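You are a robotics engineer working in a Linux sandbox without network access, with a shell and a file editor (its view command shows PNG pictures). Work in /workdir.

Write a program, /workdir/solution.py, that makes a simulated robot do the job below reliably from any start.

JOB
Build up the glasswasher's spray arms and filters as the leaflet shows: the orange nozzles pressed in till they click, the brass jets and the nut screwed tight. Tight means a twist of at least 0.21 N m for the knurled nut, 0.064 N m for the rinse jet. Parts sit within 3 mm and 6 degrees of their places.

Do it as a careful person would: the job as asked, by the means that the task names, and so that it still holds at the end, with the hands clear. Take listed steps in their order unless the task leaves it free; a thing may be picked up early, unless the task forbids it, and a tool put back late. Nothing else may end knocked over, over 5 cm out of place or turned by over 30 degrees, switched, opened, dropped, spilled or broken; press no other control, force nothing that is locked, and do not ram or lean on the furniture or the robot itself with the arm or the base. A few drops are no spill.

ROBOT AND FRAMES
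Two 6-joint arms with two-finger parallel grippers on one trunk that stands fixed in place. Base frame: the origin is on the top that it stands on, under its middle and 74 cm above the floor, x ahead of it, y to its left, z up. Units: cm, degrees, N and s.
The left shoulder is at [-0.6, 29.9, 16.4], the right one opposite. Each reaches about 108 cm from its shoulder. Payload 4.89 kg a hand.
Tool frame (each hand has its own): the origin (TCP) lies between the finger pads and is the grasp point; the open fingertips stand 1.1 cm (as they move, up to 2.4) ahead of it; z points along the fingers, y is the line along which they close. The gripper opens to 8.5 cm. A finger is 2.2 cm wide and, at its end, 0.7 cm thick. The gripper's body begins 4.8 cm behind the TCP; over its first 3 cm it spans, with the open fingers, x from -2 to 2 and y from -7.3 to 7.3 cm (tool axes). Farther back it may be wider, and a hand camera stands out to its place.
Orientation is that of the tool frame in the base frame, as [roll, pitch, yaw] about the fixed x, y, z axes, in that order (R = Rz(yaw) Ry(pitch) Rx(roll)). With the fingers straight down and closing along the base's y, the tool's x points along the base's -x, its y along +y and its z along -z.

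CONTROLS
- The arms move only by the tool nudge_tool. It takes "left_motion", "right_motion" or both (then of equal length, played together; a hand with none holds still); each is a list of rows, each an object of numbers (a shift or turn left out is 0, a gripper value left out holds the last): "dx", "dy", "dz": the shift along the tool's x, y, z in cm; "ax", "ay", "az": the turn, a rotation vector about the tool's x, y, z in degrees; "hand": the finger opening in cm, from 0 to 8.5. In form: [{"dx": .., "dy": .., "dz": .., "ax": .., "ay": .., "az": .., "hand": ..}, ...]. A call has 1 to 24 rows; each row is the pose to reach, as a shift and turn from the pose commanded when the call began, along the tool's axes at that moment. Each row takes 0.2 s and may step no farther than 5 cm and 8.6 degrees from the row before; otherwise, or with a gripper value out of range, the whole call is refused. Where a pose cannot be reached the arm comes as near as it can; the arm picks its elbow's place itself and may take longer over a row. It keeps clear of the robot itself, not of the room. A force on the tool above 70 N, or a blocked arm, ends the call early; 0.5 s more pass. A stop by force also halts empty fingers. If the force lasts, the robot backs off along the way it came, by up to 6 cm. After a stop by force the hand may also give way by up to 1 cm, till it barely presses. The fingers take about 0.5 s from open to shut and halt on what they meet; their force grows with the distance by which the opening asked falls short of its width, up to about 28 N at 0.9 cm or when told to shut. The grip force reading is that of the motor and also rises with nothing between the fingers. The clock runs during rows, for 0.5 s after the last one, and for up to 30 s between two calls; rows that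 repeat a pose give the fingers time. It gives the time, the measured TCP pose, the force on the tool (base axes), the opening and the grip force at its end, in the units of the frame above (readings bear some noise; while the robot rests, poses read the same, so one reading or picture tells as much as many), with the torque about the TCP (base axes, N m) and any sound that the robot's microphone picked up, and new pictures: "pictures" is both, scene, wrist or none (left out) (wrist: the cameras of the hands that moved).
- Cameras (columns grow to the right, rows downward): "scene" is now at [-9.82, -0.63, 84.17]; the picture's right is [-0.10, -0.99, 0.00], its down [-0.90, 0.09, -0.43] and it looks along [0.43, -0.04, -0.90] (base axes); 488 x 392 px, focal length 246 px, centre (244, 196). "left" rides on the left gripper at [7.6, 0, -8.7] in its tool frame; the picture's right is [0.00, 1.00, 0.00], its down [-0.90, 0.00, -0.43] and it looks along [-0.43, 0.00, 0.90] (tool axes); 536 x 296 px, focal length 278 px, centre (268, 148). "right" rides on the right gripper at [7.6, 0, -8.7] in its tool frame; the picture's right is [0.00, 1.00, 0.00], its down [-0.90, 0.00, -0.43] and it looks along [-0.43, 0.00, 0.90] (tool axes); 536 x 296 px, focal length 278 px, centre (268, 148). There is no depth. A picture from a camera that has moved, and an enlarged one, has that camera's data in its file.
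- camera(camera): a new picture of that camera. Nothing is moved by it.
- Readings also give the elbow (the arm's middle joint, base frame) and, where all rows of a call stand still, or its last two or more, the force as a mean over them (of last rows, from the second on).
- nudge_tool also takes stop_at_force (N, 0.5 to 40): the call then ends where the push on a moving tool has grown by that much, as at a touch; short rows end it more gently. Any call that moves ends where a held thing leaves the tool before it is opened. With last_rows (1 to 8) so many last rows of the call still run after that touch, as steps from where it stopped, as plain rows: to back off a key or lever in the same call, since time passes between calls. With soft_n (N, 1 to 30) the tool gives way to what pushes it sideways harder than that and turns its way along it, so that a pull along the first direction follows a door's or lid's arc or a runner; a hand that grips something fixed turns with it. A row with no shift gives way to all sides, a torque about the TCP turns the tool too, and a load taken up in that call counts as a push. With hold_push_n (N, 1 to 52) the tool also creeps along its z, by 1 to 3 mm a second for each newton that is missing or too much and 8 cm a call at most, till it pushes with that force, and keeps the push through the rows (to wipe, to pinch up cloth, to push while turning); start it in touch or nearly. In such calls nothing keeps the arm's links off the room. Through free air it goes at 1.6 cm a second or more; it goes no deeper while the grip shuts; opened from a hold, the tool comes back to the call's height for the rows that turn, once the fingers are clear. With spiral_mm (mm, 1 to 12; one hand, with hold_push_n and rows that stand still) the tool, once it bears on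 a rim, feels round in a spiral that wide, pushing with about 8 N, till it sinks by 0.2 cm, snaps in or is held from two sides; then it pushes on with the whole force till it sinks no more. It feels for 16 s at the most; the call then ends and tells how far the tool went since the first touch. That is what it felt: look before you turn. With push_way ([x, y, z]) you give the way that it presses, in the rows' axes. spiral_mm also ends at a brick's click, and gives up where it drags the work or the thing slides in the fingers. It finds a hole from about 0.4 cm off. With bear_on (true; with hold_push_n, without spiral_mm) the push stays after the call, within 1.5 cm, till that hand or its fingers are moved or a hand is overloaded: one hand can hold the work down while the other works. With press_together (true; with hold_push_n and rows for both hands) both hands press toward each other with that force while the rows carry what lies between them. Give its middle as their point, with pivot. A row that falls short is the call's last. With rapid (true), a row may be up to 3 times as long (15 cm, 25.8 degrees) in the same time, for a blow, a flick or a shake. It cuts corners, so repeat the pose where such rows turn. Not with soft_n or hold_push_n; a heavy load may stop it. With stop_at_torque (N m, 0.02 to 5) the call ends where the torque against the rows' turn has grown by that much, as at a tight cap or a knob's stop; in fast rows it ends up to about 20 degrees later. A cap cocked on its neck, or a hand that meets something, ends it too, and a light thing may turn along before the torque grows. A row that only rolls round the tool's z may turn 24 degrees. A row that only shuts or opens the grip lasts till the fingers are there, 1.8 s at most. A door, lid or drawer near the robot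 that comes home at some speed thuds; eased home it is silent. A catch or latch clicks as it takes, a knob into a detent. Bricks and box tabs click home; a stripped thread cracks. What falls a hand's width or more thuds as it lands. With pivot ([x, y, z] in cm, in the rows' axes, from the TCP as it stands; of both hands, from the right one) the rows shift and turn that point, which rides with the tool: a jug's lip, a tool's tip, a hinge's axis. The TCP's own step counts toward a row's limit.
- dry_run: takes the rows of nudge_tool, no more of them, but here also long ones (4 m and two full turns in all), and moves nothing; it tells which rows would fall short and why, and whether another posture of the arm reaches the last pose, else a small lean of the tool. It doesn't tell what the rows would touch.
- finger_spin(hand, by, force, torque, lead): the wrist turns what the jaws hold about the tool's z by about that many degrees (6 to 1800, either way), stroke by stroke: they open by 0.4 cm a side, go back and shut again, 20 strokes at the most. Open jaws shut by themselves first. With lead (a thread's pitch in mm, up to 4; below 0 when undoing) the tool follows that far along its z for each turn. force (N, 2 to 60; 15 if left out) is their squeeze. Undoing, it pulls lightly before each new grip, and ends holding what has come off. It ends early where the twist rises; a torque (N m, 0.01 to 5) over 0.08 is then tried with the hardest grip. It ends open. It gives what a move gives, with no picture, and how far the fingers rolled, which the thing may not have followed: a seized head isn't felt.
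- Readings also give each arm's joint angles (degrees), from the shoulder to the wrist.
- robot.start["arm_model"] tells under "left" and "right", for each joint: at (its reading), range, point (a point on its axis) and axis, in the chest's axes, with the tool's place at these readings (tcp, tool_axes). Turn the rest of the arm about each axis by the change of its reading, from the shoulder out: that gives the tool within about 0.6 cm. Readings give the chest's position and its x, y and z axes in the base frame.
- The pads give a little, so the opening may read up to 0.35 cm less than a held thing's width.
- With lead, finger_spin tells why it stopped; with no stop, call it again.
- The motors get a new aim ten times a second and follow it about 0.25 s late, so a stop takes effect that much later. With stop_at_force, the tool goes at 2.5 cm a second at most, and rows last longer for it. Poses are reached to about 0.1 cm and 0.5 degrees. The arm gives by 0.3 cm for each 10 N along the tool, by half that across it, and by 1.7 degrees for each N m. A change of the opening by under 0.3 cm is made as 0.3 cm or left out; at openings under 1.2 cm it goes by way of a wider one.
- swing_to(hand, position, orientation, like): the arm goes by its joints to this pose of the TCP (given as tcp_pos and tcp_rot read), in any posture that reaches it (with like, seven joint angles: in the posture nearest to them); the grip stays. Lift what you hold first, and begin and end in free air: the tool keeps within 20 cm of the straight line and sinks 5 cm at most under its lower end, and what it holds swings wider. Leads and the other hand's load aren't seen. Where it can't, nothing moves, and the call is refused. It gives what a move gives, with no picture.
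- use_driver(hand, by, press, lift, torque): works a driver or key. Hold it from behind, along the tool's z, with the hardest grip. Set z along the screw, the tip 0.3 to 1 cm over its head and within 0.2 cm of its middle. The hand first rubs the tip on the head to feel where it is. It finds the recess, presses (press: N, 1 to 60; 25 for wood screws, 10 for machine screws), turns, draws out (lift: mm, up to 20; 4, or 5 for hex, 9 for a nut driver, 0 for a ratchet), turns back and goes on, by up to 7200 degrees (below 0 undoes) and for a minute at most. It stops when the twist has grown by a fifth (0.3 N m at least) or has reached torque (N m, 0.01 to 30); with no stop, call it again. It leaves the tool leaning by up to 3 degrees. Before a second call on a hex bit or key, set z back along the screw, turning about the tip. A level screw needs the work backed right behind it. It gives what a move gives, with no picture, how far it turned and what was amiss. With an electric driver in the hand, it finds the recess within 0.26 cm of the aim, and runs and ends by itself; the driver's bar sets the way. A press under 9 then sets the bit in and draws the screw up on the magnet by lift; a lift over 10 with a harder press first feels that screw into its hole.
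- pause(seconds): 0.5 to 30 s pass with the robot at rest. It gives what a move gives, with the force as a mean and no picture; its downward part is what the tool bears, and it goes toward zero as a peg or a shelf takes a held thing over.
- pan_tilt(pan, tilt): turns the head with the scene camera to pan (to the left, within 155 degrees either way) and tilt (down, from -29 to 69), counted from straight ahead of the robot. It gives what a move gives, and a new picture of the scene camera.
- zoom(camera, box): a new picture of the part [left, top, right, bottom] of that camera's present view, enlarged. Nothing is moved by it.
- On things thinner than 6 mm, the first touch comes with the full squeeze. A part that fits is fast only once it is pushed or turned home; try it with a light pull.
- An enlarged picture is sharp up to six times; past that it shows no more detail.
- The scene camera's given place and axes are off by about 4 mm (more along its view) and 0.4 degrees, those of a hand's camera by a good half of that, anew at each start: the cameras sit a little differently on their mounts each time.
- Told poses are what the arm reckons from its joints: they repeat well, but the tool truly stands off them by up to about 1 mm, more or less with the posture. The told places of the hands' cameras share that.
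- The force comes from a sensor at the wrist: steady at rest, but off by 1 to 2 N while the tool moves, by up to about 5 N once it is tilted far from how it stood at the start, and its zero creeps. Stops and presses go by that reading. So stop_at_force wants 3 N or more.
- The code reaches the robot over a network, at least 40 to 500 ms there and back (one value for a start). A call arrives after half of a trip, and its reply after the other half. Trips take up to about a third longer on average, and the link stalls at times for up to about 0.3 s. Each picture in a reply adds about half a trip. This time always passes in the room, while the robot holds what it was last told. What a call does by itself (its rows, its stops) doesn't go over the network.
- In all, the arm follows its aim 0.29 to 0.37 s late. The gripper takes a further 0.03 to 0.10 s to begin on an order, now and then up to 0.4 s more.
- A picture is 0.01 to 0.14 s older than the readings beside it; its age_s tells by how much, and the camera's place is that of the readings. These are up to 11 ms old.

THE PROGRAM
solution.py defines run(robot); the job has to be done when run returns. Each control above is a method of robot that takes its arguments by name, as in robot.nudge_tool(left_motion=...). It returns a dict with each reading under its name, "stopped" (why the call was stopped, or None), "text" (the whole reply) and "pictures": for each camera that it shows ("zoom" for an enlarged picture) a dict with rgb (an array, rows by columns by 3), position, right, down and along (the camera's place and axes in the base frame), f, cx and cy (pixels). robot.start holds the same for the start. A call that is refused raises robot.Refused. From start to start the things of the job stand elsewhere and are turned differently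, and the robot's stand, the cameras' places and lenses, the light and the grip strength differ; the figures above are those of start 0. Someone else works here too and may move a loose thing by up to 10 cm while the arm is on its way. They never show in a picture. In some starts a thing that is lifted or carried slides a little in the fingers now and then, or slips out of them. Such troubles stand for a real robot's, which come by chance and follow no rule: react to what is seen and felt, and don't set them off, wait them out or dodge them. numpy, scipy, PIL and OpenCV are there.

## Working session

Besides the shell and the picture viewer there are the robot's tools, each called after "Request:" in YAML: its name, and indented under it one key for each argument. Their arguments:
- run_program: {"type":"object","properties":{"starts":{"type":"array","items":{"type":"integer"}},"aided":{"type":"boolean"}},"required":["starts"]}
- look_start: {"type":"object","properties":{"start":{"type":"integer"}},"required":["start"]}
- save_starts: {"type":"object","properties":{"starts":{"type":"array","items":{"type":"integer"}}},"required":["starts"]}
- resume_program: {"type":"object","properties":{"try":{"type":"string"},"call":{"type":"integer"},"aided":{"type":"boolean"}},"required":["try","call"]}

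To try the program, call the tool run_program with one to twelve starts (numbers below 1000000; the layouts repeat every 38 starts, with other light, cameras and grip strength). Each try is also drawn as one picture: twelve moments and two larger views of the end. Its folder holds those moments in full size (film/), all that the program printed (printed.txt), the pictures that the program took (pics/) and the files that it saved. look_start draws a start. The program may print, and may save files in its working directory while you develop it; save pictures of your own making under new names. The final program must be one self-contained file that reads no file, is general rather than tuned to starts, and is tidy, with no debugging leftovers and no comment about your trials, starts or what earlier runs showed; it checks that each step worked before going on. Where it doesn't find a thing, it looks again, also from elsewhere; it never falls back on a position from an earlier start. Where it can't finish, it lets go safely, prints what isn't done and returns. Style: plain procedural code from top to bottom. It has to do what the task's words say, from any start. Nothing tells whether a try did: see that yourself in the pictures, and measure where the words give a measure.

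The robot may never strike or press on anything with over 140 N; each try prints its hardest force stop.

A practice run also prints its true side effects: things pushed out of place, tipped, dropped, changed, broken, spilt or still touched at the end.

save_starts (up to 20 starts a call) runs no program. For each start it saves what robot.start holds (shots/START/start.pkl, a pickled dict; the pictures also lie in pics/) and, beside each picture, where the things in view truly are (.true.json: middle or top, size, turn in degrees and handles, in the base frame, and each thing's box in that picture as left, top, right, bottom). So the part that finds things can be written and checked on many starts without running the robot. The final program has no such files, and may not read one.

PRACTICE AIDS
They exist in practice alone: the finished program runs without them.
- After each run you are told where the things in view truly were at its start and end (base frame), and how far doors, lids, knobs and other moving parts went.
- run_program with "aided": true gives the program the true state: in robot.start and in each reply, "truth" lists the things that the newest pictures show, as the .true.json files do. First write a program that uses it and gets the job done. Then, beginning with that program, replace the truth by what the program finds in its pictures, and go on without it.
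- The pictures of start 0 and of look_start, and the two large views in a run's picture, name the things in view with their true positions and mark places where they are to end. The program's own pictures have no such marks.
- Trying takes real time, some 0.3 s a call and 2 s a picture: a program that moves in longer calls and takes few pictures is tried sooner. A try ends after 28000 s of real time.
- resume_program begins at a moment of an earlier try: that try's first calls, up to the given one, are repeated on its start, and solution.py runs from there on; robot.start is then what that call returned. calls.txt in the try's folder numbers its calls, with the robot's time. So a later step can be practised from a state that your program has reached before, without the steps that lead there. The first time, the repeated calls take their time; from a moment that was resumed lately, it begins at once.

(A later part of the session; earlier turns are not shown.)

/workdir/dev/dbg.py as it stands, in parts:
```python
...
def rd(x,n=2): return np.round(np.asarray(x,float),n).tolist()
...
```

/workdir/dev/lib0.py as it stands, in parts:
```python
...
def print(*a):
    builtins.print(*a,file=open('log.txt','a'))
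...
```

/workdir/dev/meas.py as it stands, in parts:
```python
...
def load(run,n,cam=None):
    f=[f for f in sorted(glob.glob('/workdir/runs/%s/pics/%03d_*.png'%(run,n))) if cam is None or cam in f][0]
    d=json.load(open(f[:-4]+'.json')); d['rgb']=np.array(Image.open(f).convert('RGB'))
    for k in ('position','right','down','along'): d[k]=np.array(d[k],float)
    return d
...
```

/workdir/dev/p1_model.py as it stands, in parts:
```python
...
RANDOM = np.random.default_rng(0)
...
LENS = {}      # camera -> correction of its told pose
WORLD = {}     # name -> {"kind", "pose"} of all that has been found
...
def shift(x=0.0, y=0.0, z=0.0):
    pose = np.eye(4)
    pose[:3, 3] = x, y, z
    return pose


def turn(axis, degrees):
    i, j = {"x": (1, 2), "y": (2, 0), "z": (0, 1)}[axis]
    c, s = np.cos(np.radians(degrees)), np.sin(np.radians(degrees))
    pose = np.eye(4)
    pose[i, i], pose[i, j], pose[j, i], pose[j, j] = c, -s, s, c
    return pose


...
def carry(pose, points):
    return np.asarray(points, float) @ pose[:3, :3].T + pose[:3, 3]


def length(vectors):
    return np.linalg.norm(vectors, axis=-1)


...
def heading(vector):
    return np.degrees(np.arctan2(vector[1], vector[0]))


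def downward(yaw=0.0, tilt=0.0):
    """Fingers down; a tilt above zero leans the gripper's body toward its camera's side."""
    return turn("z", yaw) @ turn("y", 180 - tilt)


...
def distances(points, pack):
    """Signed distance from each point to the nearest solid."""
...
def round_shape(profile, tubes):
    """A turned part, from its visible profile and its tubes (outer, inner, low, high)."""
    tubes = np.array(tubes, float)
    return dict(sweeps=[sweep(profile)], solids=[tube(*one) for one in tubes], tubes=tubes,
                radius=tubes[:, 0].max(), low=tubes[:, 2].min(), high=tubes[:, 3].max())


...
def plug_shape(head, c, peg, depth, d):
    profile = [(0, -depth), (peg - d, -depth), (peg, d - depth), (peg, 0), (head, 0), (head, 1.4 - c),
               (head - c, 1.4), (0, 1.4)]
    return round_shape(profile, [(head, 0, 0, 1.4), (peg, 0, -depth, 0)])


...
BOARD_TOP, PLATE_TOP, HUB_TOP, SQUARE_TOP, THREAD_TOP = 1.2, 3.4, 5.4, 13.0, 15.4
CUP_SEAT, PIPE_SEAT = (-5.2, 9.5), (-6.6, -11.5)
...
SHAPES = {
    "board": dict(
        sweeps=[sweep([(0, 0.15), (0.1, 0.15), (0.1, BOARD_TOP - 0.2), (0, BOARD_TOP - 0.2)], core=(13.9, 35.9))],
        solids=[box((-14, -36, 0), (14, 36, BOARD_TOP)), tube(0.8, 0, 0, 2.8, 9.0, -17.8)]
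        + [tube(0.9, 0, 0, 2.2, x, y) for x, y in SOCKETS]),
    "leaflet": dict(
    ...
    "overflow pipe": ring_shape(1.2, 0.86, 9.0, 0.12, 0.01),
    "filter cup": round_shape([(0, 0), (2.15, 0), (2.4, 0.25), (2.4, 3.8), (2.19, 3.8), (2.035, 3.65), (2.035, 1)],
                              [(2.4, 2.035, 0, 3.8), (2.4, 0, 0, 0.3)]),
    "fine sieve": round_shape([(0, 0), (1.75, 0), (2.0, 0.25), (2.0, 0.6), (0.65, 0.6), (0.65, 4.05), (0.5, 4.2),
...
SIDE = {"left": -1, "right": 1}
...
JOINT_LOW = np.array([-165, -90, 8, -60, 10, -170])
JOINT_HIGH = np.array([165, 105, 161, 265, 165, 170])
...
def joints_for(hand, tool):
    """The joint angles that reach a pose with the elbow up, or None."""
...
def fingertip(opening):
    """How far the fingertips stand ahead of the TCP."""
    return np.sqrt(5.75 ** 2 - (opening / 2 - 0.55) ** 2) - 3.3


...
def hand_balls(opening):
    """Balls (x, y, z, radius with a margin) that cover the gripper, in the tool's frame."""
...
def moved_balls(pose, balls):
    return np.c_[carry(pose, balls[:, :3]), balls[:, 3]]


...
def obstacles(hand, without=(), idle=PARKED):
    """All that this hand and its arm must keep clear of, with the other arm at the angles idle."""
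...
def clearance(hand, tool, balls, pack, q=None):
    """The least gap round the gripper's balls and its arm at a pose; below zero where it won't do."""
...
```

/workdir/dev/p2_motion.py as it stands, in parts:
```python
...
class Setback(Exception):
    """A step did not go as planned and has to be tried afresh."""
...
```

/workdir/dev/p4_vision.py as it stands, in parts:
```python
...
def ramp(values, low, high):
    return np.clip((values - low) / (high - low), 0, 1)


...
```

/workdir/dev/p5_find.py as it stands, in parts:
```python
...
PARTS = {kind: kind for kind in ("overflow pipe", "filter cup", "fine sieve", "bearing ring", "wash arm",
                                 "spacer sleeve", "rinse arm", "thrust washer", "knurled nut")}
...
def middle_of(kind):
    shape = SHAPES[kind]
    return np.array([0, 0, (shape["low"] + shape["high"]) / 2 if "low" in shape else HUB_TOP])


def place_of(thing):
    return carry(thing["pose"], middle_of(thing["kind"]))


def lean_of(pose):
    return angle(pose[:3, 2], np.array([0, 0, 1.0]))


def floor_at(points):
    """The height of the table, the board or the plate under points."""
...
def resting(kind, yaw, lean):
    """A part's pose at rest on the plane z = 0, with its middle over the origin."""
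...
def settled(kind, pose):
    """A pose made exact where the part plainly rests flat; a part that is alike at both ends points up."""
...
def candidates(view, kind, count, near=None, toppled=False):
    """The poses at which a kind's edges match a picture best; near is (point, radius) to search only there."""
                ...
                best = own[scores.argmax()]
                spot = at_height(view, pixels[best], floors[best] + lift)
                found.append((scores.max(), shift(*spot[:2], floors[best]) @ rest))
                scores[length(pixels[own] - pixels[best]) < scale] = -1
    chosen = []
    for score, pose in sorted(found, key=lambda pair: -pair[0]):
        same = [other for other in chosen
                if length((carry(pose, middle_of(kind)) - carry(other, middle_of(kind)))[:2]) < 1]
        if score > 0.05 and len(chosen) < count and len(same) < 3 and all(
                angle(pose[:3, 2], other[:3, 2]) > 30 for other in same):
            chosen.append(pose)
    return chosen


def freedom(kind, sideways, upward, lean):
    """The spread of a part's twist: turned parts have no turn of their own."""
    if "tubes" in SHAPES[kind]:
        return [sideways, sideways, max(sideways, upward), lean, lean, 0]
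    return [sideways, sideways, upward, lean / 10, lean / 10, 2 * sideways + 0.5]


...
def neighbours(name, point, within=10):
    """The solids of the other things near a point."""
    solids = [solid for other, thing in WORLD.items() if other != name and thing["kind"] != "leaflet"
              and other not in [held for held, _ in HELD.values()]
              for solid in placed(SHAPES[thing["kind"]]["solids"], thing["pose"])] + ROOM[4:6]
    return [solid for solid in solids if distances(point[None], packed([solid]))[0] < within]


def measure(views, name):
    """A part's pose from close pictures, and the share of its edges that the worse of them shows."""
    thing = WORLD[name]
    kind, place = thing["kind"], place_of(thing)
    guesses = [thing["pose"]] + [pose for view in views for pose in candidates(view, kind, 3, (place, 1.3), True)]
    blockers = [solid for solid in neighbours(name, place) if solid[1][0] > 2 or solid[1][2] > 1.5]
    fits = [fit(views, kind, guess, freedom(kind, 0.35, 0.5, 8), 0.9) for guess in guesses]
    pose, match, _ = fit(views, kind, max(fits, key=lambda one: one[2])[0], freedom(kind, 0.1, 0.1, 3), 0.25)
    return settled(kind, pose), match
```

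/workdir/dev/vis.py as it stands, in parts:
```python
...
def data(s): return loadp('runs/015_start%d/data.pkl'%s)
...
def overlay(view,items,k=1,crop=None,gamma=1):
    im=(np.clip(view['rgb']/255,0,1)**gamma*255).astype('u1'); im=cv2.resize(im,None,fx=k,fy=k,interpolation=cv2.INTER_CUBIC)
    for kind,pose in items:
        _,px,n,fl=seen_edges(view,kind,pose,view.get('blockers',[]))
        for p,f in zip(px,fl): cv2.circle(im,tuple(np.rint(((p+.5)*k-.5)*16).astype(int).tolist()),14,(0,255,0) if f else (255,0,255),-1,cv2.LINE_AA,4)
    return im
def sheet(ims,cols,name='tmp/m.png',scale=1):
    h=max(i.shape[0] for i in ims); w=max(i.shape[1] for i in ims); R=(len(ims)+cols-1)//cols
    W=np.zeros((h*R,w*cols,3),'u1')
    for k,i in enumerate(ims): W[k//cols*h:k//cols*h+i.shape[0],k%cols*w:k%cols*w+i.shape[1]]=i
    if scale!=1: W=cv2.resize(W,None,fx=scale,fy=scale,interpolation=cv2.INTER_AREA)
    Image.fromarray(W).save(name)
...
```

View /workdir/tmp/m.png

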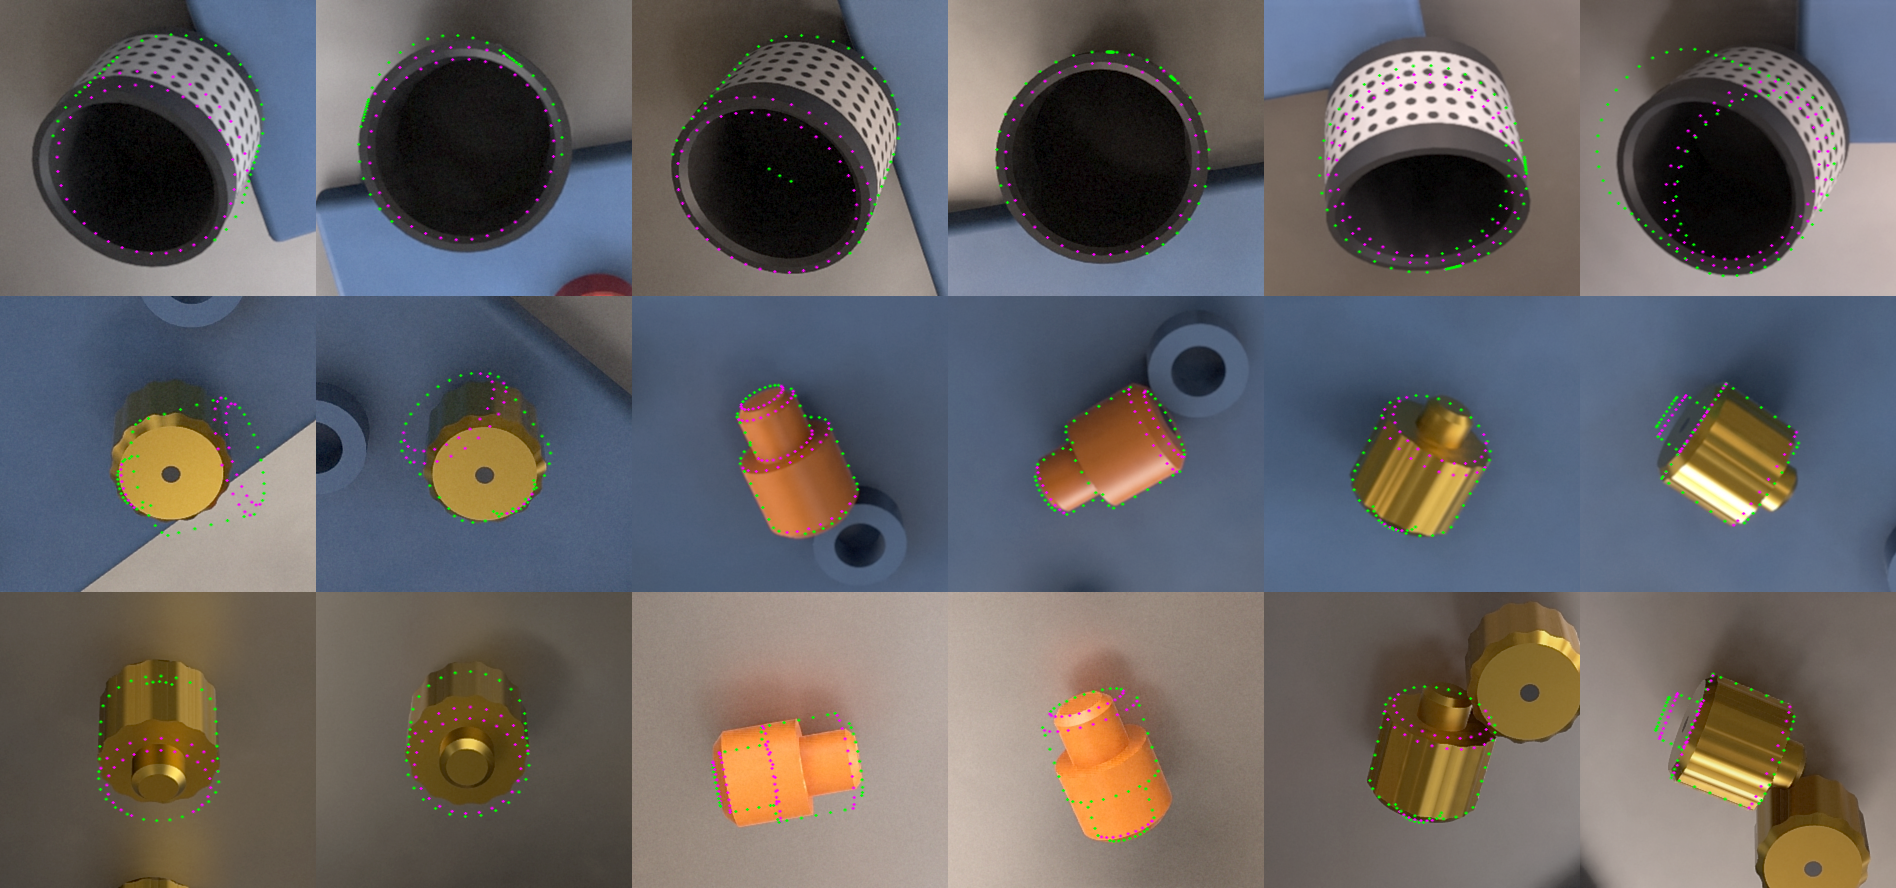

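```bash
cd /workdir; cat dev/dims.py | head -50; python3 - <<'E'
p=open('dev/p1_model.py').read()
p=p.replace('''round_shape([(0, 0), (2.15, 0), (2.4, 0.25), (2.4, 3.8), (2.19, 3.8), (2.035, 3.65), (2.035, 1)],
                              [(2.4, 2.035, 0, 3.8), (2.4, 0, 0, 0.3)]),''','''round_shape([(0, 0), (2.15, 0), (2.4, 0.25), (2.4, 0.7), (2.4, 3.2), (2.4, 3.8), (2.19, 3.8),
                               (2.035, 3.65), (2.035, 1)], [(2.4, 2.035, 0, 3.8), (2.4, 0, 0, 0.3)]),''')
p=p.replace('''               (head - c, 1.4), (0, 1.4)]''','''               (head - c, 1.4), (0.14, 1.4), (0, 1.4)]''')
open('dev/p1_model.py','w').write(p)
p=open('dev/p5_find.py').read()
p=p.replace('''len(same) < 3 and all(''','''len(same) < (3 if near is None else 6) and all(''')
a=p.index('    guesses = [thing["pose"]] + [pose for view in views')
p=p[:a]+'''    blockers = [solid for solid in neighbours(name, place) if solid[1][0] > 2 or solid[1][2] > 1.5]
    guesses = [thing["pose"]] + [pose for view in views for pose in candidates(view, kind, 4, (place, 1.3), True)]
    fits = []
    for reach in (0.9, 0.5):
        fits += [fit(views, kind, guess, freedom(kind, 0.4 * reach, 0.5 * reach, 9 * reach), reach, blockers)
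                 for guess in guesses]
        best = [pose for pose, _, _ in sorted(fits, key=lambda one: -one[2])[:3]]
        guesses = best + [pose @ shift(z=height) @ turn("x", 180) for pose in best
                          for height in {SHAPES[kind]["high"], 2 * middle_of(kind)[2]}]
    pose, match, _ = fit(views, kind, best[0], freedom(kind, 0.1, 0.1, 3), 0.25, blockers)
    return settled(kind, pose), match
'''
open('dev/p5_find.py','w').write(p)
E
cat > tmp/c.py <<'E'
exec(open('/workdir/dev/vis.py').read())
ims=[]
for s,n in [(3,'filter cup'),(5,'filter cup'),(17,'filter cup'),(6,'rinse jet 4'),(8,'wash nozzle 1'),(8,'rinse jet 2'),(11,'rinse jet 4'),(13,'wash nozzle 6'),(16,'rinse jet 4')]:
    D=data(s); W,L=pickle.load(open('tmp/world%d.pkl'%s,'rb')); LENS.update(L); WORLD.clear(); WORLD.update(W); k=PARTS[n]; c=place_of(W[n])
    P=[p for p in D['parts'] if p['kind']==k and length((c-p['truth']['centre'])[:2])<1.5][0]
    t0=time.time(); pose,m=measure(P['views'],n); print(s,n,rd(m),rd(lean_of(pose)),P['truth']['tilt'],rd(time.time()-t0))
    for v in P['views']: ims.append(overlay(v,[(k,pose)],1,gamma=.7)[:,110:426])
sheet(ims,6)
E
python3 tmp/c.py
```

```text
exec(open('/workdir/dev/vis.py').read())
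def dimfit(kind,build,P,groups,sched,free_cam,spread,fixed=(),sig=.3,quiet=False):
    """groups: list of dict(views,pose,lens); returns params"""
    names=[k for k in P if k not in fixed]; P0=dict(P)
    for step,within in sched:
        n=len(names); A=np.eye(n)/sig**2; b=np.array([(P0[k]-P[k])/sig**2 for k in names]); back=[]; res=[]
        variants=[build(dict(P,**{k:P[k]+1e-4})) for k in names]; base=build(P)
        for g in groups:
            LENS.clear(); LENS.update(g['lens']); cams=sorted({v['camera'] for v in g['views']}) if free_cam else []
            sp=np.r_[spread,[.25]*6*len(cams)]+1e-6
            sofar=np.concatenate([to_twist(inverse(g.setdefault('p0',g['pose']))@g['pose'])]+[to_twist(LENS.get(c,np.eye(4))) for c in cams])
            m=len(sp); H=np.zeros((n+m,n+m)); r=np.zeros(n+m); H[n:,n:]=np.diag(sp**-2); r[n:]=-sofar/sp**2
            for v in g['views']:
                SHAPES[kind]=dict(SHAPES[kind],**base); bl=v.get('blockers',[])
                pts,px,nr,fl=seen_edges(v,kind,g['pose'],bl)
                if len(pts)<8: continue
                eye=carry(inverse(g['pose']),eye_pose(v)[:3,3])
                allp=lambda sh:np.concatenate([sweep_edges(*o,eye)[0] for o in sh['sweeps']])
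                a0=allp(base); idx=[np.flatnonzero((a0==p).all(1))[0] if (a0==p).all(1).any() else length(a0-p).argmin() for p in pts]
                st=step if not free_cam and 0 else step
                tb,ct=edge_table(v,kind,px,nr,fl,st); off,tw=nearest_peaks(tb,ct,within); J=np.zeros((len(pts),n+m))
                for i,sh in enumerate(variants):
                    a1=allp(sh)
                    if len(a1)==len(a0): J[:,i]=((project(v,carry(g['pose'],a1[idx]))-project(v,carry(g['pose'],a0[idx])))*nr).sum(1)/1e-4/st
                s1,s2=edge_slopes(v,g['pose'],pts,nr); J[:,n:n+6]=s1/st
                if cams: j=n+6+6*cams.index(v['camera']); J[:,j:j+6]=s2/st
                W=J.T*np.where(fl,1,.6)*tw/10; H+=W@J; r+=W@off; res.append(np.sqrt(np.average(off**2,weights=tw+1e-9))); g['q']=tw.mean()
            Hi=np.linalg.inv(H[n:,n:]); A+=H[:n,:n]-H[:n,n:]@Hi@H[n:,:n]; b+=r[:n]-H[:n,n:]@Hi@r[n:]; back.append((Hi,H[n:,:n],r[n:],cams))
        d=np.linalg.solve(A,b)
        for k,x in zip(names,d): P[k]+=x
        for g,(Hi,B,r,cams) in zip(groups,back):
            x=(Hi@(r-B@d)).reshape(-1,6); g['pose']=g['pose']@from_twist(x[0])
            for c,t in zip(cams,x[1:]): g['lens'][c]=g['lens'].get(c,np.eye(4))@from_twist(t)
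    SHAPES[kind]=dict(SHAPES[kind],**build(P)); sd=np.sqrt(np.diag(np.linalg.inv(A)))
    print(kind,'rms',rd(np.mean(res)),' '.join('%s=%.3f(%.0f)'%(k,P[k],1000*s) for k,s in zip(names,sd)))
    return P
def plate(p):
    T=p['top']
    return dict(sweeps=[sweep([(p['cr'], 0), (p['cr'], T-p['ec']),(p['cr']-p['ec'], T), (0, T)], core=(p['hx']-p['cr'], p['hy']-p['cr'])),
        sweep(hole_profile(p['br'], T,p['hc']), p['bx'],p['by']), sweep(hole_profile(p['sr'], T,p['hc']), p['sx'],p['sy']),
        sweep([(3, T), (p['hr'], T), (p['hr'], p['ht']-p['hch']), (p['hr']-p['hch'], p['ht']), (0, p['ht'])]),
        sweep([(1, p['ht']), (0.02, p['ht']), (0.02, p['st']-p['sl']), (.02-p['sc'], p['st']), (-0.5, p['st'])], core=(p['sw']-.02,)*2),
        sweep([(0.6, p['st']), (p['tr'], p['st']), (p['tr'], p['tt']-p['tl']), (p['tr']-p['tc'], p['tt']), (0, p['tt'])])],
        solids=[box((-9, -14, 0), (9, 14, T)), tube(p['hr'], 0, 0, p['ht']), box((-p['sw']+.03, -p['sw']+.03, 0), (p['sw']-.03, p['sw']-.03, p['st']-.1)), tube(p['tr'], 0, 0, p['tt'])])
3 filter cup 0.86 20.52 20 0.8
5 filter cup 0.9 17.98 18 0.85
17 filter cup 0.85 23.69 23 0.91
6 rinse jet 4 0.88 0.0 0 0.74
8 wash nozzle 1 0.73 90.0 90 0.72
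8 rinse jet 2 0.85 90.0 90 0.74
11 rinse jet 4 0.88 180.0 180 0.71
13 wash nozzle 6 0.94 90.0 90 0.74
16 rinse jet 4 0.81 90.0 90 0.7
```

View /workdir/tmp/m.png

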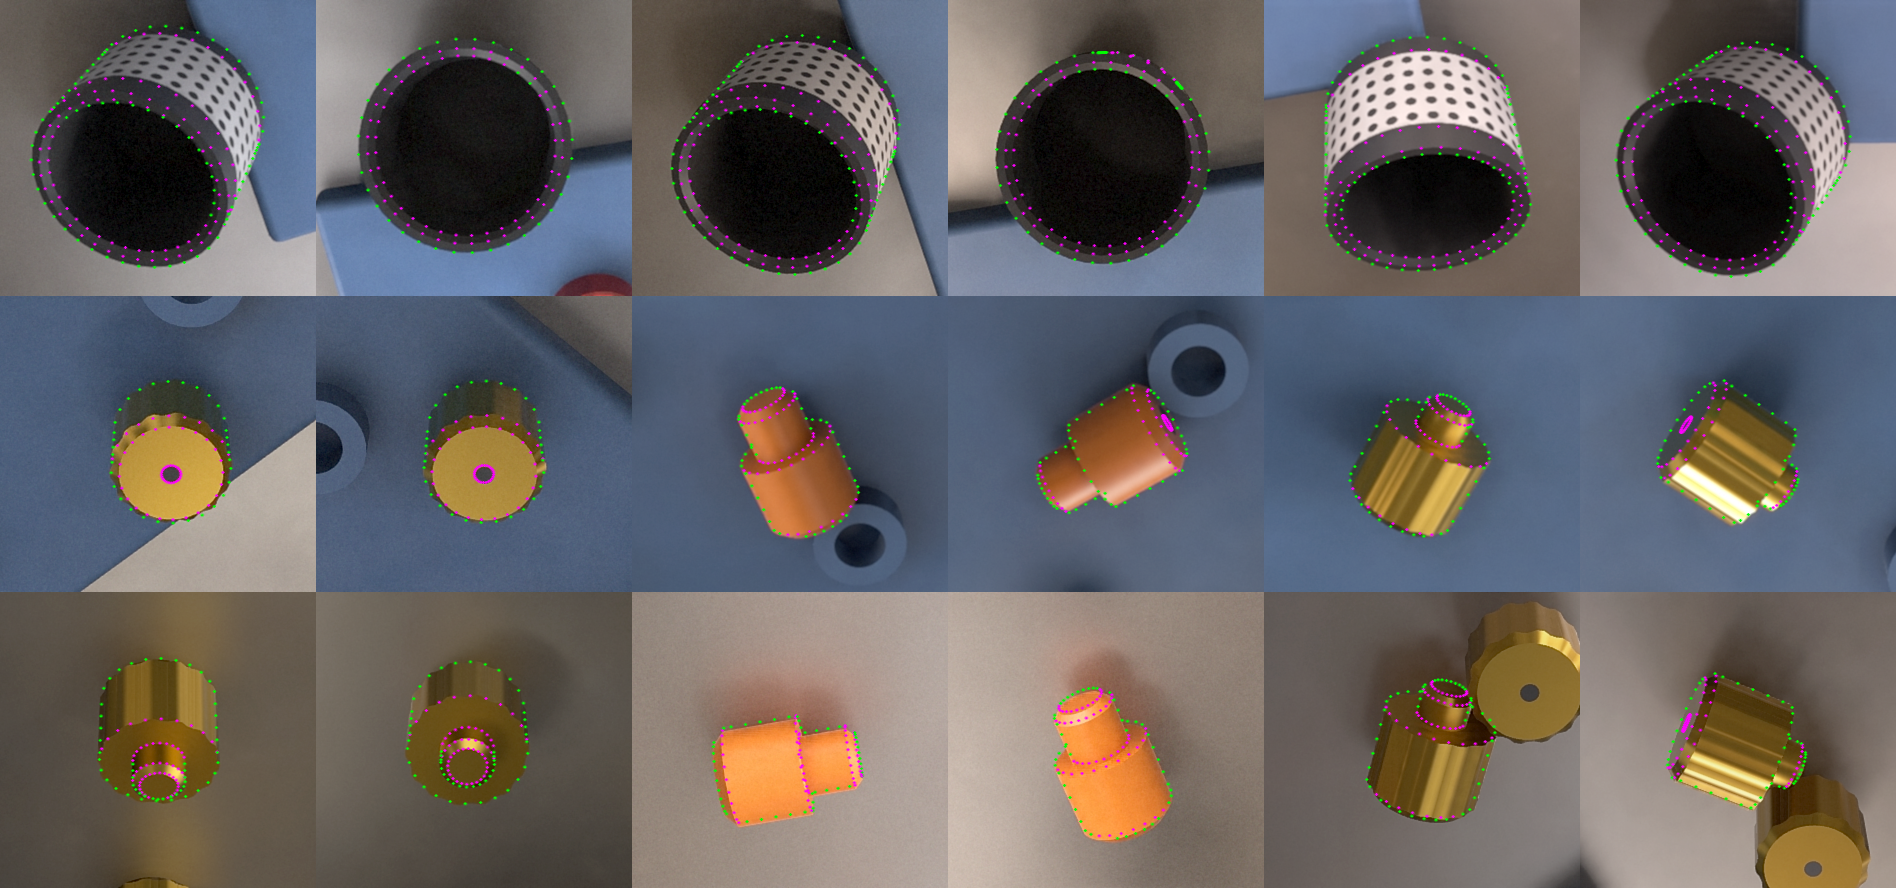

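```bash
cd /workdir
cat > dev/p6_plan.py <<'E'


# ---------------------------------------------------------------- choosing grips

# kind -> half width, the heights between which it is gripped, and how low fingers may reach at its place
GRIPS = {"overflow pipe": (1.2, 0.2, 8.8, 5.0), "filter cup": (2.4, 0.3, 3.8, 2.0), "fine sieve": (0.65, 0.8, 4.05, 2.8),
         "bearing ring": (2.1, 0, 1.0, 0.2), "wash arm": (1.5, 0, 2.4, 0.2), "wash nozzle": (0.8, 0, 1.22, 0.25),
         "spacer sleeve": (1.645, 0, 2.2, 0.4), "rinse arm": (1.2, 0, 2.0, 0.2), "thrust washer": (1.4, 0, 1.0, 0.2),
         "knurled nut": (1.56, 0.63, 1.82, 0.6), "rinse jet": (0.87, 0, 1.28, 0.25)}

# name -> what takes it, its pose there, and how far over that it meets the rim and is free to move sideways
SEATS = {"overflow pipe": ("plate", shift(*PIPE_SEAT, PLATE_TOP - 1.2), 1.2, 1.2),
         "filter cup": ("plate", shift(*CUP_SEAT, PLATE_TOP - 1.2), 1.2, 1.2),
         "fine sieve": ("filter cup", shift(z=0.3), 3.5, 3.5)}
for part, height, spin in (("bearing ring", HUB_TOP, 0), ("wash arm", 6.4, 90), ("spacer sleeve", 8.8, 0),
                           ("rinse arm", 11.0, 0), ("thrust washer", SQUARE_TOP, 0), ("knurled nut", 14.0, 0)):
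    rim = SQUARE_TOP if height < SQUARE_TOP else THREAD_TOP
    SEATS[part] = "plate", shift(z=height) @ turn("z", spin), rim - height, THREAD_TOP - height
for part, arm, depth in (("wash nozzle", "wash arm", 0.9), ("rinse jet", "rinse arm", 0.5)):
    for number, hole in enumerate(sorted(SHAPES[arm]["holes"], key=abs), 1):
        SEATS["%s %d" % (part, number)] = arm, shift(hole, 0, SHAPES[arm]["thick"]), depth, depth

# kind -> the thread's pitch in mm, and the twist to which it is tightened in N m
THREADS = {"knurled nut": (1.25, 0.3), "rinse jet": (1.0, 0.1)}


def seat_of(name):
    return WORLD[SEATS[name][0]]["pose"] @ SEATS[name][1]


def grips(kind, tilt):
    """Places on a part for the middle of the fingertips' edge at one tilt of the tool, and how poor each is."""
    _, low, high, _ = GRIPS[kind]
    x, z = np.meshgrid(np.arange(-15, 16) / 10, np.arange(low - 1.5, high + 1.5, 0.05))
    edges = np.c_[x.ravel(), np.zeros(x.size), z.ravel()]
    wall = (np.linspace((0, 0, low), (0, 0, high), 40)[:, None] - edges) @ downward(0, tilt)[:3, :3]
    touch = ramp(np.abs(wall[..., 0]), 1.1, 0.7) * ramp(wall[..., 2], 0, -0.3) * ramp(wall[..., 2], -3.2, -2.9)
    span = touch.mean(0) * (high - low)
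    centre = (wall * touch[..., None]).sum(0) / (touch.sum(0)[:, None] + 1e-6)
    poor = (3 * ramp(span, min(high - low, 2.2), 0) + 0.4 * np.abs(centre[:, 0]) + 0.1 * np.abs(centre[:, 2] + 1)
            + 0.03 * np.abs(edges[:, 2] - (low + high) / 2))
    return edges[span > 0.3], poor[span > 0.3]


def lowest_corner(pose, edges, tilt, half_width):
    """How low the fingertips reach for each of these grips on a part at a pose."""
    rises = np.abs((pose @ downward(0, tilt))[2, :2])
    return carry(pose, edges)[:, 2] - rises @ (1.1, half_width + 1.0)


def ways_to_hold(name, lean):
    """Grips as (cost, the part's pose as gripped, the tool's pose on it) that suit where it lies and is to go.

    lean is the lean at which it is to be set down, or None if it is to go to its place.
    """
    kind, pose = WORLD[name]["kind"], WORLD[name]["pose"]
    half_width, _, _, lowest = GRIPS[kind]
    round_ = "tubes" in SHAPES[kind]
    if round_:
        pose = pose @ turn("z", heading(-pose[2, :2]))
    bottom = place_of(WORLD[name])[2] - carry(resting(kind, 0, lean_of(pose)), middle_of(kind))[2]
    steepest = 65 if lean is not None else 0 if kind in THREADS else 30
    ways = []
    for tilt in range(-170, 181, 10):
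        leaning = abs(abs(tilt) - (lean or 0))
        if leaning > steepest:
            continue
        edges, poor = grips(kind, tilt)
        rest = shift(z=0.2 - lowest) if lean is None else resting(kind, 0, np.copysign(lean, tilt))
        suits = lowest_corner(rest, edges, tilt, half_width) > 0.19
        if lean is None and kind in THREADS:
            suits &= edges[:, 0] == 0
        for spin in range(0, 360, 15 if round_ else 180):
            spun = pose @ turn("z", spin)
            way = spun @ downward(0, tilt)
            slant = 180 - lean_of(way)
            if slant > 65:
                continue
            heights = lowest_corner(spun, edges, tilt, half_width) - bottom
            fitting = [np.where(suits & (heights > rise), poor, np.inf) for rise in (0.2, 0.6, 1.1, 1.5)]
            for best in {costs.argmin() for costs in fitting if costs.min() < np.inf}:
                grip = shift(*edges[best]) @ downward(0, tilt) @ shift(z=-fingertip(2 * half_width))
                cost = poor[best] + (slant / 50) ** 2 + (leaning / (50 if lean is not None else 25)) ** 2 + abs(way[2, 1])
                ways.append((cost, spun, grip))
    return sorted(ways, key=lambda way: way[0])


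def awkwardness(hand, tool, width, spare, heights, pack):
    """How cramped the hand is as it opens and shuts at a pose, backs off and rises; infinite where it can't."""
    opened, shut = hand_balls(width + spare), hand_balls(width)
    checks = [(tool, opened), (tool, shut)] + [(tool @ shift(z=-back), opened) for back in (5, 2.5, 1)]
    checks += [(shift(z=height) @ tool, shut) for height in heights]
    if any(clearance(hand, pose, balls, pack) < 0.03 for pose, balls in checks):
        return np.inf
    q = joints_for(hand, tool)
    to_limits = np.minimum(q - JOINT_LOW, JOINT_HIGH - q)
    balls = moved_balls(tool, opened)
    strays = np.array([(x * far, y * far, 0) for far in (0.3, 0.8) for x, y in ((1, 0), (0, 1), (-1, 0), (0, -1))])
    gaps = distances((balls[:, :3] + strays[:, None]).reshape(-1, 3), pack).reshape(len(strays), -1) - balls[:, 3]
    return 0.4 * (gaps.min(1) < 0).sum() + abs(q[5]) / 300 + 2 * ramp(to_limits, 15, 0).sum()


def free_spots(name):
    """Level places with room round them to set a part down, as (cost, point), the best first."""
    kind, pack = WORLD[name]["kind"], obstacles("left", without=[name])
    size = {"overflow pipe": 5.0, "wash arm": 12.0, "rinse arm": 12.0}.get(kind, SHAPES[kind]["radius"] + 0.8)
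    around = np.array([(np.cos(a), np.sin(a), 0) for a in np.arange(12) * np.pi / 6])
    if "holes" in SHAPES[kind]:
        footprint = np.array([(x, y, 0) for x in np.linspace(-size, size, 13) for y in (-2.2, 0, 2.2)])
    else:
        footprint = np.concatenate([around * far for far in np.linspace(0, size, 4)])
    surroundings = np.concatenate([around * far for far in (3.0, 4.0, 5.5)])
    spots = []
    for x in np.arange(18.0, 45, 1.5):
        for y in np.arange(-42.0, 42, 1.5):
            spot = np.array([x, y, floor_at((x, y, 0))])
            gaps = distances(np.r_[footprint, surroundings] + spot + (0, 0, 0.5), pack)
            if spot[2] < PLATE_TOP and np.abs(gaps[:len(footprint)] - 0.5).max() < 0.1:
                cost = 0.15 * (gaps < 0.4).sum() + length(spot - place_of(WORLD[name])) / 40 + abs(x - 30) / 30
                spots.append((cost + RANDOM.uniform(0, 0.1 + WORLD[name].get("tries", 0) / 4), spot))
    chosen = []
    for cost, spot in sorted(spots, key=lambda pair: pair[0]):
        if len(chosen) < 8 and all(length(spot - other) > 5 for _, other in chosen):
            chosen.append((cost, spot))
    return chosen


def best_release(hand, name, grip, lean, spots, pack):
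    """The least awkward pose for a part held in this grip at its place or on a free spot, as (cost, pose)."""
    kind = WORLD[name]["kind"]
    spins = range(0, 360, 15 if "tubes" in SHAPES[kind] else 180)
    if lean is None:
        free = SEATS[name][3]
        heights, goals = (free / 2, free, free + 3), [(0, seat_of(name) @ turn("z", spin)) for spin in spins]
    else:
        heights, lean = (3,), np.copysign(lean, grip[0, 2])
        goals = [(cost, shift(*spot) @ resting(kind, spin, lean)) for cost, spot in spots for spin in spins]
    best = (np.inf, None)
    for cost, pose in goals:
        if cost < best[0]:
            cost += awkwardness(hand, pose @ grip, 2 * GRIPS[kind][0], 0.5, heights, pack)
            best = min(best, (cost + RANDOM.uniform(0, WORLD[name].get("tries", 0) / 3), pose), key=lambda one: one[0])
    return best


def plan_move(name, hands=tuple(SIDE)):
    """How to take a part to its place, or else a step nearer to that: upright or lying on a free spot."""
    kind, spots = WORLD[name]["kind"], []
    packs = {hand: obstacles(hand, without=[name]) for hand in hands}
    for lean in (None, 0, 90, 180) if "tubes" in SHAPES[kind] else (None, 0):
        if lean == 0:
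            spots = free_spots(name)
        best, releases = dict(cost=np.inf), {}
        for cost, pose, grip in ways_to_hold(name, lean):
            for hand in hands:
                for spare, penalty in ((1.2, 0), (0.6, 1)):
                    if cost + penalty >= best["cost"]:
                        break
                    total = cost + penalty + awkwardness(hand, pose @ grip, 2 * GRIPS[kind][0], spare, (3,), packs[hand])
                    total += RANDOM.uniform(0, WORLD[name].get("tries", 0) / 3)
                    if total < best["cost"]:
                        key = hand, grip.round(2).tobytes()
                        if key not in releases:
                            releases[key] = best_release(hand, name, grip, lean, spots, packs[hand])
                        if total + releases[key][0] < best["cost"]:
                            best = dict(cost=total + releases[key][0], hand=hand, pose=pose, grip=grip, spare=spare,
                                        goal=releases[key][1], final=lean is None)
        if best["cost"] < np.inf:
            return best
    raise Setback("there is no room to grip the %s" % kind)
E
cat > tmp/p.py <<'E'
exec(open('/workdir/dev/vis.py').read()); exec(open('dev/p6_plan.py').read())
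ORDER=["overflow pipe","filter cup","fine sieve","bearing ring","wash arm"]+["wash nozzle %d"%i for i in range(1,7)]+["spacer sleeve","rinse arm","thrust washer","knurled nut"]+["rinse jet %d"%i for i in range(1,5)]
for s in map(int,sys.argv[1:]):
    W,L=pickle.load(open('tmp/world%d.pkl'%s,'rb')); WORLD.clear(); WORLD.update(W); out=[]; T0=time.time()
    for n in ORDER:
        if n not in WORLD: continue
        o='%s(%.0f,%.0f;%.0f)'%(n.split()[1][:4],*place_of(WORLD[n])[:2],lean_of(WORLD[n]['pose']))
        for k in range(4):
            t0=time.time()
            try: m=plan_move(n)
            except Setback as e: o+=' FAIL'; break
            o+=' %s%.0f/%.0f:%.1f%s'%(m['hand'][0],np.degrees(np.arctan2(m['grip'][0,2],-m['grip'][2,2])),180-lean_of(m['pose']@m['grip']),m['cost'],'[%.0fs]'%(time.time()-t0) if time.time()-t0>4 else '')
            WORLD[n]['pose']=m['goal']
            if m['final']: break
        WORLD[n]['pose']=seat_of(n); out.append(o)
    print(s,'%.0fs'%(time.time()-T0),' | '.join(out))
E
export OMP_NUM_THREADS=1 OPENBLAS_NUM_THREADS=1; (python3 tmp/b.py 0 3 5 6 7 > tmp/1.txt 2>&1 &) ; python3 tmp/b.py 8 11 13 16 17 > tmp/2.txt 2>&1; sleep 8; cat tmp/1.txt tmp/2.txt | grep med; python3 tmp/p.py 0 3
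```

```text
    med [0.02, 0.04, 0.01, 0.0, 0.89, 0.9] minmatch [0.77, 0.72] 39s rinse jet 3 ?(11,-14) 0.94
    med [0.08, 0.04, 0.01, 0.0, 0.91, 0.93] minmatch [0.83, 0.83] 36s 
    med [0.06, 0.05, 0.0, 0.0, 0.91, 0.93] minmatch [0.84, 0.75] 33s wash arm e[0.08, 0.2, -0.0] lean 0/0 m0.97; rinse jet 1 ?(12,-13) 0.96
    med [0.02, 0.03, 0.01, 0.0, 0.88, 0.91] minmatch [0.85, 0.74] 37s 
    med [0.05, 0.03, 0.01, 0.0, 0.9, 0.93] minmatch [0.8, 0.84] 38s rinse jet 3 ?(15,-11) 0.96
    med [0.04, 0.03, 0.01, 0.0, 0.89, 0.91] minmatch [0.73, 0.76] 40s 
    med [0.02, 0.04, 0.01, 0.0, 0.89, 0.93] minmatch [0.83, 0.84] 37s 
    med [0.05, 0.05, 0.01, 0.0, 0.89, 0.92] minmatch [0.82, 0.82] 32s wash nozzle 2 e[0.17, -0.07, 0.01] lean 90/90 m0.86; wash nozzle 6 MISSING; rinse jet 1 e[0.17, -0.06, -0.05] lean 0/0 m0.89
    med [0.03, 0.04, 0.0, 0.0, 0.91, 0.92] minmatch [0.09, 0.79] 36s wash nozzle 1 e[-0.07, 0.01, -0.0] lean 90/90 m0.09
    med [0.03, 0.05, 0.01, 0.0, 0.88, 0.93] minmatch [0.81, 0.85] 41s 
0 13s pipe(42,-18;0) r0/0:0.1 | cup(20,-37;22) l10/14:1.7 | siev(26,-40;0) l0/0:4.8 | ring(28,-29;0) r-30/30:3.7 | arm(28,20;0) l-20/20:4.6 | nozz(10,3;90) r100/10:1.3 r50/40:4.1 r0/0:1.2 | nozz(15,-3;90) FAIL | nozz(10,16;90) r90/0:0.8 r50/40:4.1 r0/0:1.1 | nozz(10,-5;90) l50/40:5.0 r0/0:1.1 | nozz(15,-27;180) l170/10:2.0 l180/0:0.7 l180/0:0.7 l180/0:0.7 | nozz(19,27;90) r-90/0:0.7 r-90/0:0.1 r-90/0:0.1 r-90/0:0.2 | slee(37,-37;0) l0/0:0.9 | arm(40,32;0) l0/0:1.5 | wash(53,-29;0) r0/0:1.1 | nut(17,-19;0) l0/0:0.6 | jet(25,-14;0) l0/0:1.6 | jet(22,-23;0) l0/0:1.2 | jet(11,-14;0) l0/0:1.0 | jet(15,-9;90) r-60/30:6.1 l0/0:1.0
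3 13s pipe(40,-17;0) r0/0:0.1 | cup(40,-37;21) r10/11:1.4 | siev(40,-22;0) l0/0:4.8 | ring(26,-32;0) r-30/30:3.7 | arm(31,22;0) l-20/20:3.2 | nozz(15,11;90) r-110/20:3.8 r-90/0:0.1 r-90/0:0.1 r-90/0:0.1 | nozz(14,-25;90) l90/0:2.4 r-60/30:4.7 l0/0:1.2 | nozz(11,1;90) l-110/20:2.3 r-50/40:4.2 r0/0:1.1 | nozz(11,15;90) r30/60:4.1 r0/0:1.1 | nozz(15,7;90) l60/30:4.7 r-60/30:4.4 r0/0:1.2 | nozz(20,5;90) FAIL | slee(49,-24;0) r0/0:0.8 | arm(31,32;0) r0/0:1.8 | wash(37,-30;0) l0/0:1.1 | nut(19,-33;0) l0/0:0.5 | jet(12,-18;0) l0/0:1.0 | jet(23,-23;0) l0/0:1.2 | jet(18,-4;90) r-60/30:6.8 r0/0:1.0 | jet(11,-9;0) l0/0:1.0
```

```bash
cd /workdir; cat > tmp/c.py <<'E'
exec(open('/workdir/dev/vis.py').read()); exec(open('dev/p6_plan.py').read())
W,L=pickle.load(open('tmp/world0.pkl','rb')); WORLD.update(W)
for n in ["overflow pipe","filter cup","fine sieve","bearing ring","wash arm"]: WORLD[n]['pose']=seat_of(n)
for n in WORLD:
  if 'nozzle' in n and length(place_of(WORLD[n])[:2]-(19,27))<2:
    sp=free_spots(n); print([(rd(c),rd(s,1)) for c,s in sp]); pk=obstacles('left',[n])
    for c,p,g in ways_to_hold(n,0)[:14]:
        print(rd(c),rd(np.degrees(np.arctan2(g[0,2],-g[2,2]))),rd(180-lean_of(p@g)),rd(carry(g,(0,0,2.44))),[(rd(awkwardness(h,p@g,1.6,1.2,(3,),obstacles(h,[n]))),rd(best_release(h,n,g,0,sp,obstacles(h,[n]))[0])) for h in SIDE])
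E
python3 tmp/c.py
```

```text
[(0.3, [30.0, 22.5, 1.2]), (0.36, [24.0, 25.5, 1.2]), (0.45, [18.0, 25.5, 1.2]), (0.47, [21.0, 31.5, 1.2]), (0.62, [21.0, 21.0, 1.2]), (0.65, [36.0, 24.0, 1.2]), (1.01, [42.0, 24.0, 1.2]), (1.23, [25.5, 34.5, 1.2])]
3.51 30.0 60.0 [-0.4, 0.0, -0.15] [(inf, 0.79), (inf, 0.38)]
3.51 -30.0 60.0 [0.4, 0.0, -0.15] [(inf, 0.33), (inf, 0.31)]
3.53 -60.0 30.0 [0.0, 0.0, 0.25] [(inf, 0.37), (inf, 0.51)]
3.53 60.0 30.0 [-0.0, 0.0, 0.25] [(inf, inf), (0.71, inf)]
3.61 -40.0 50.0 [0.3, 0.0, 0.0] [(inf, 0.33), (inf, 0.33)]
3.61 40.0 50.0 [-0.3, 0.0, 0.0] [(inf, 0.78), (inf, 0.38)]
3.79 -50.0 40.0 [0.2, 0.0, 0.15] [(inf, 0.34), (inf, 0.45)]
3.79 50.0 40.0 [-0.2, 0.0, 0.15] [(inf, 0.91), (inf, 0.53)]
```

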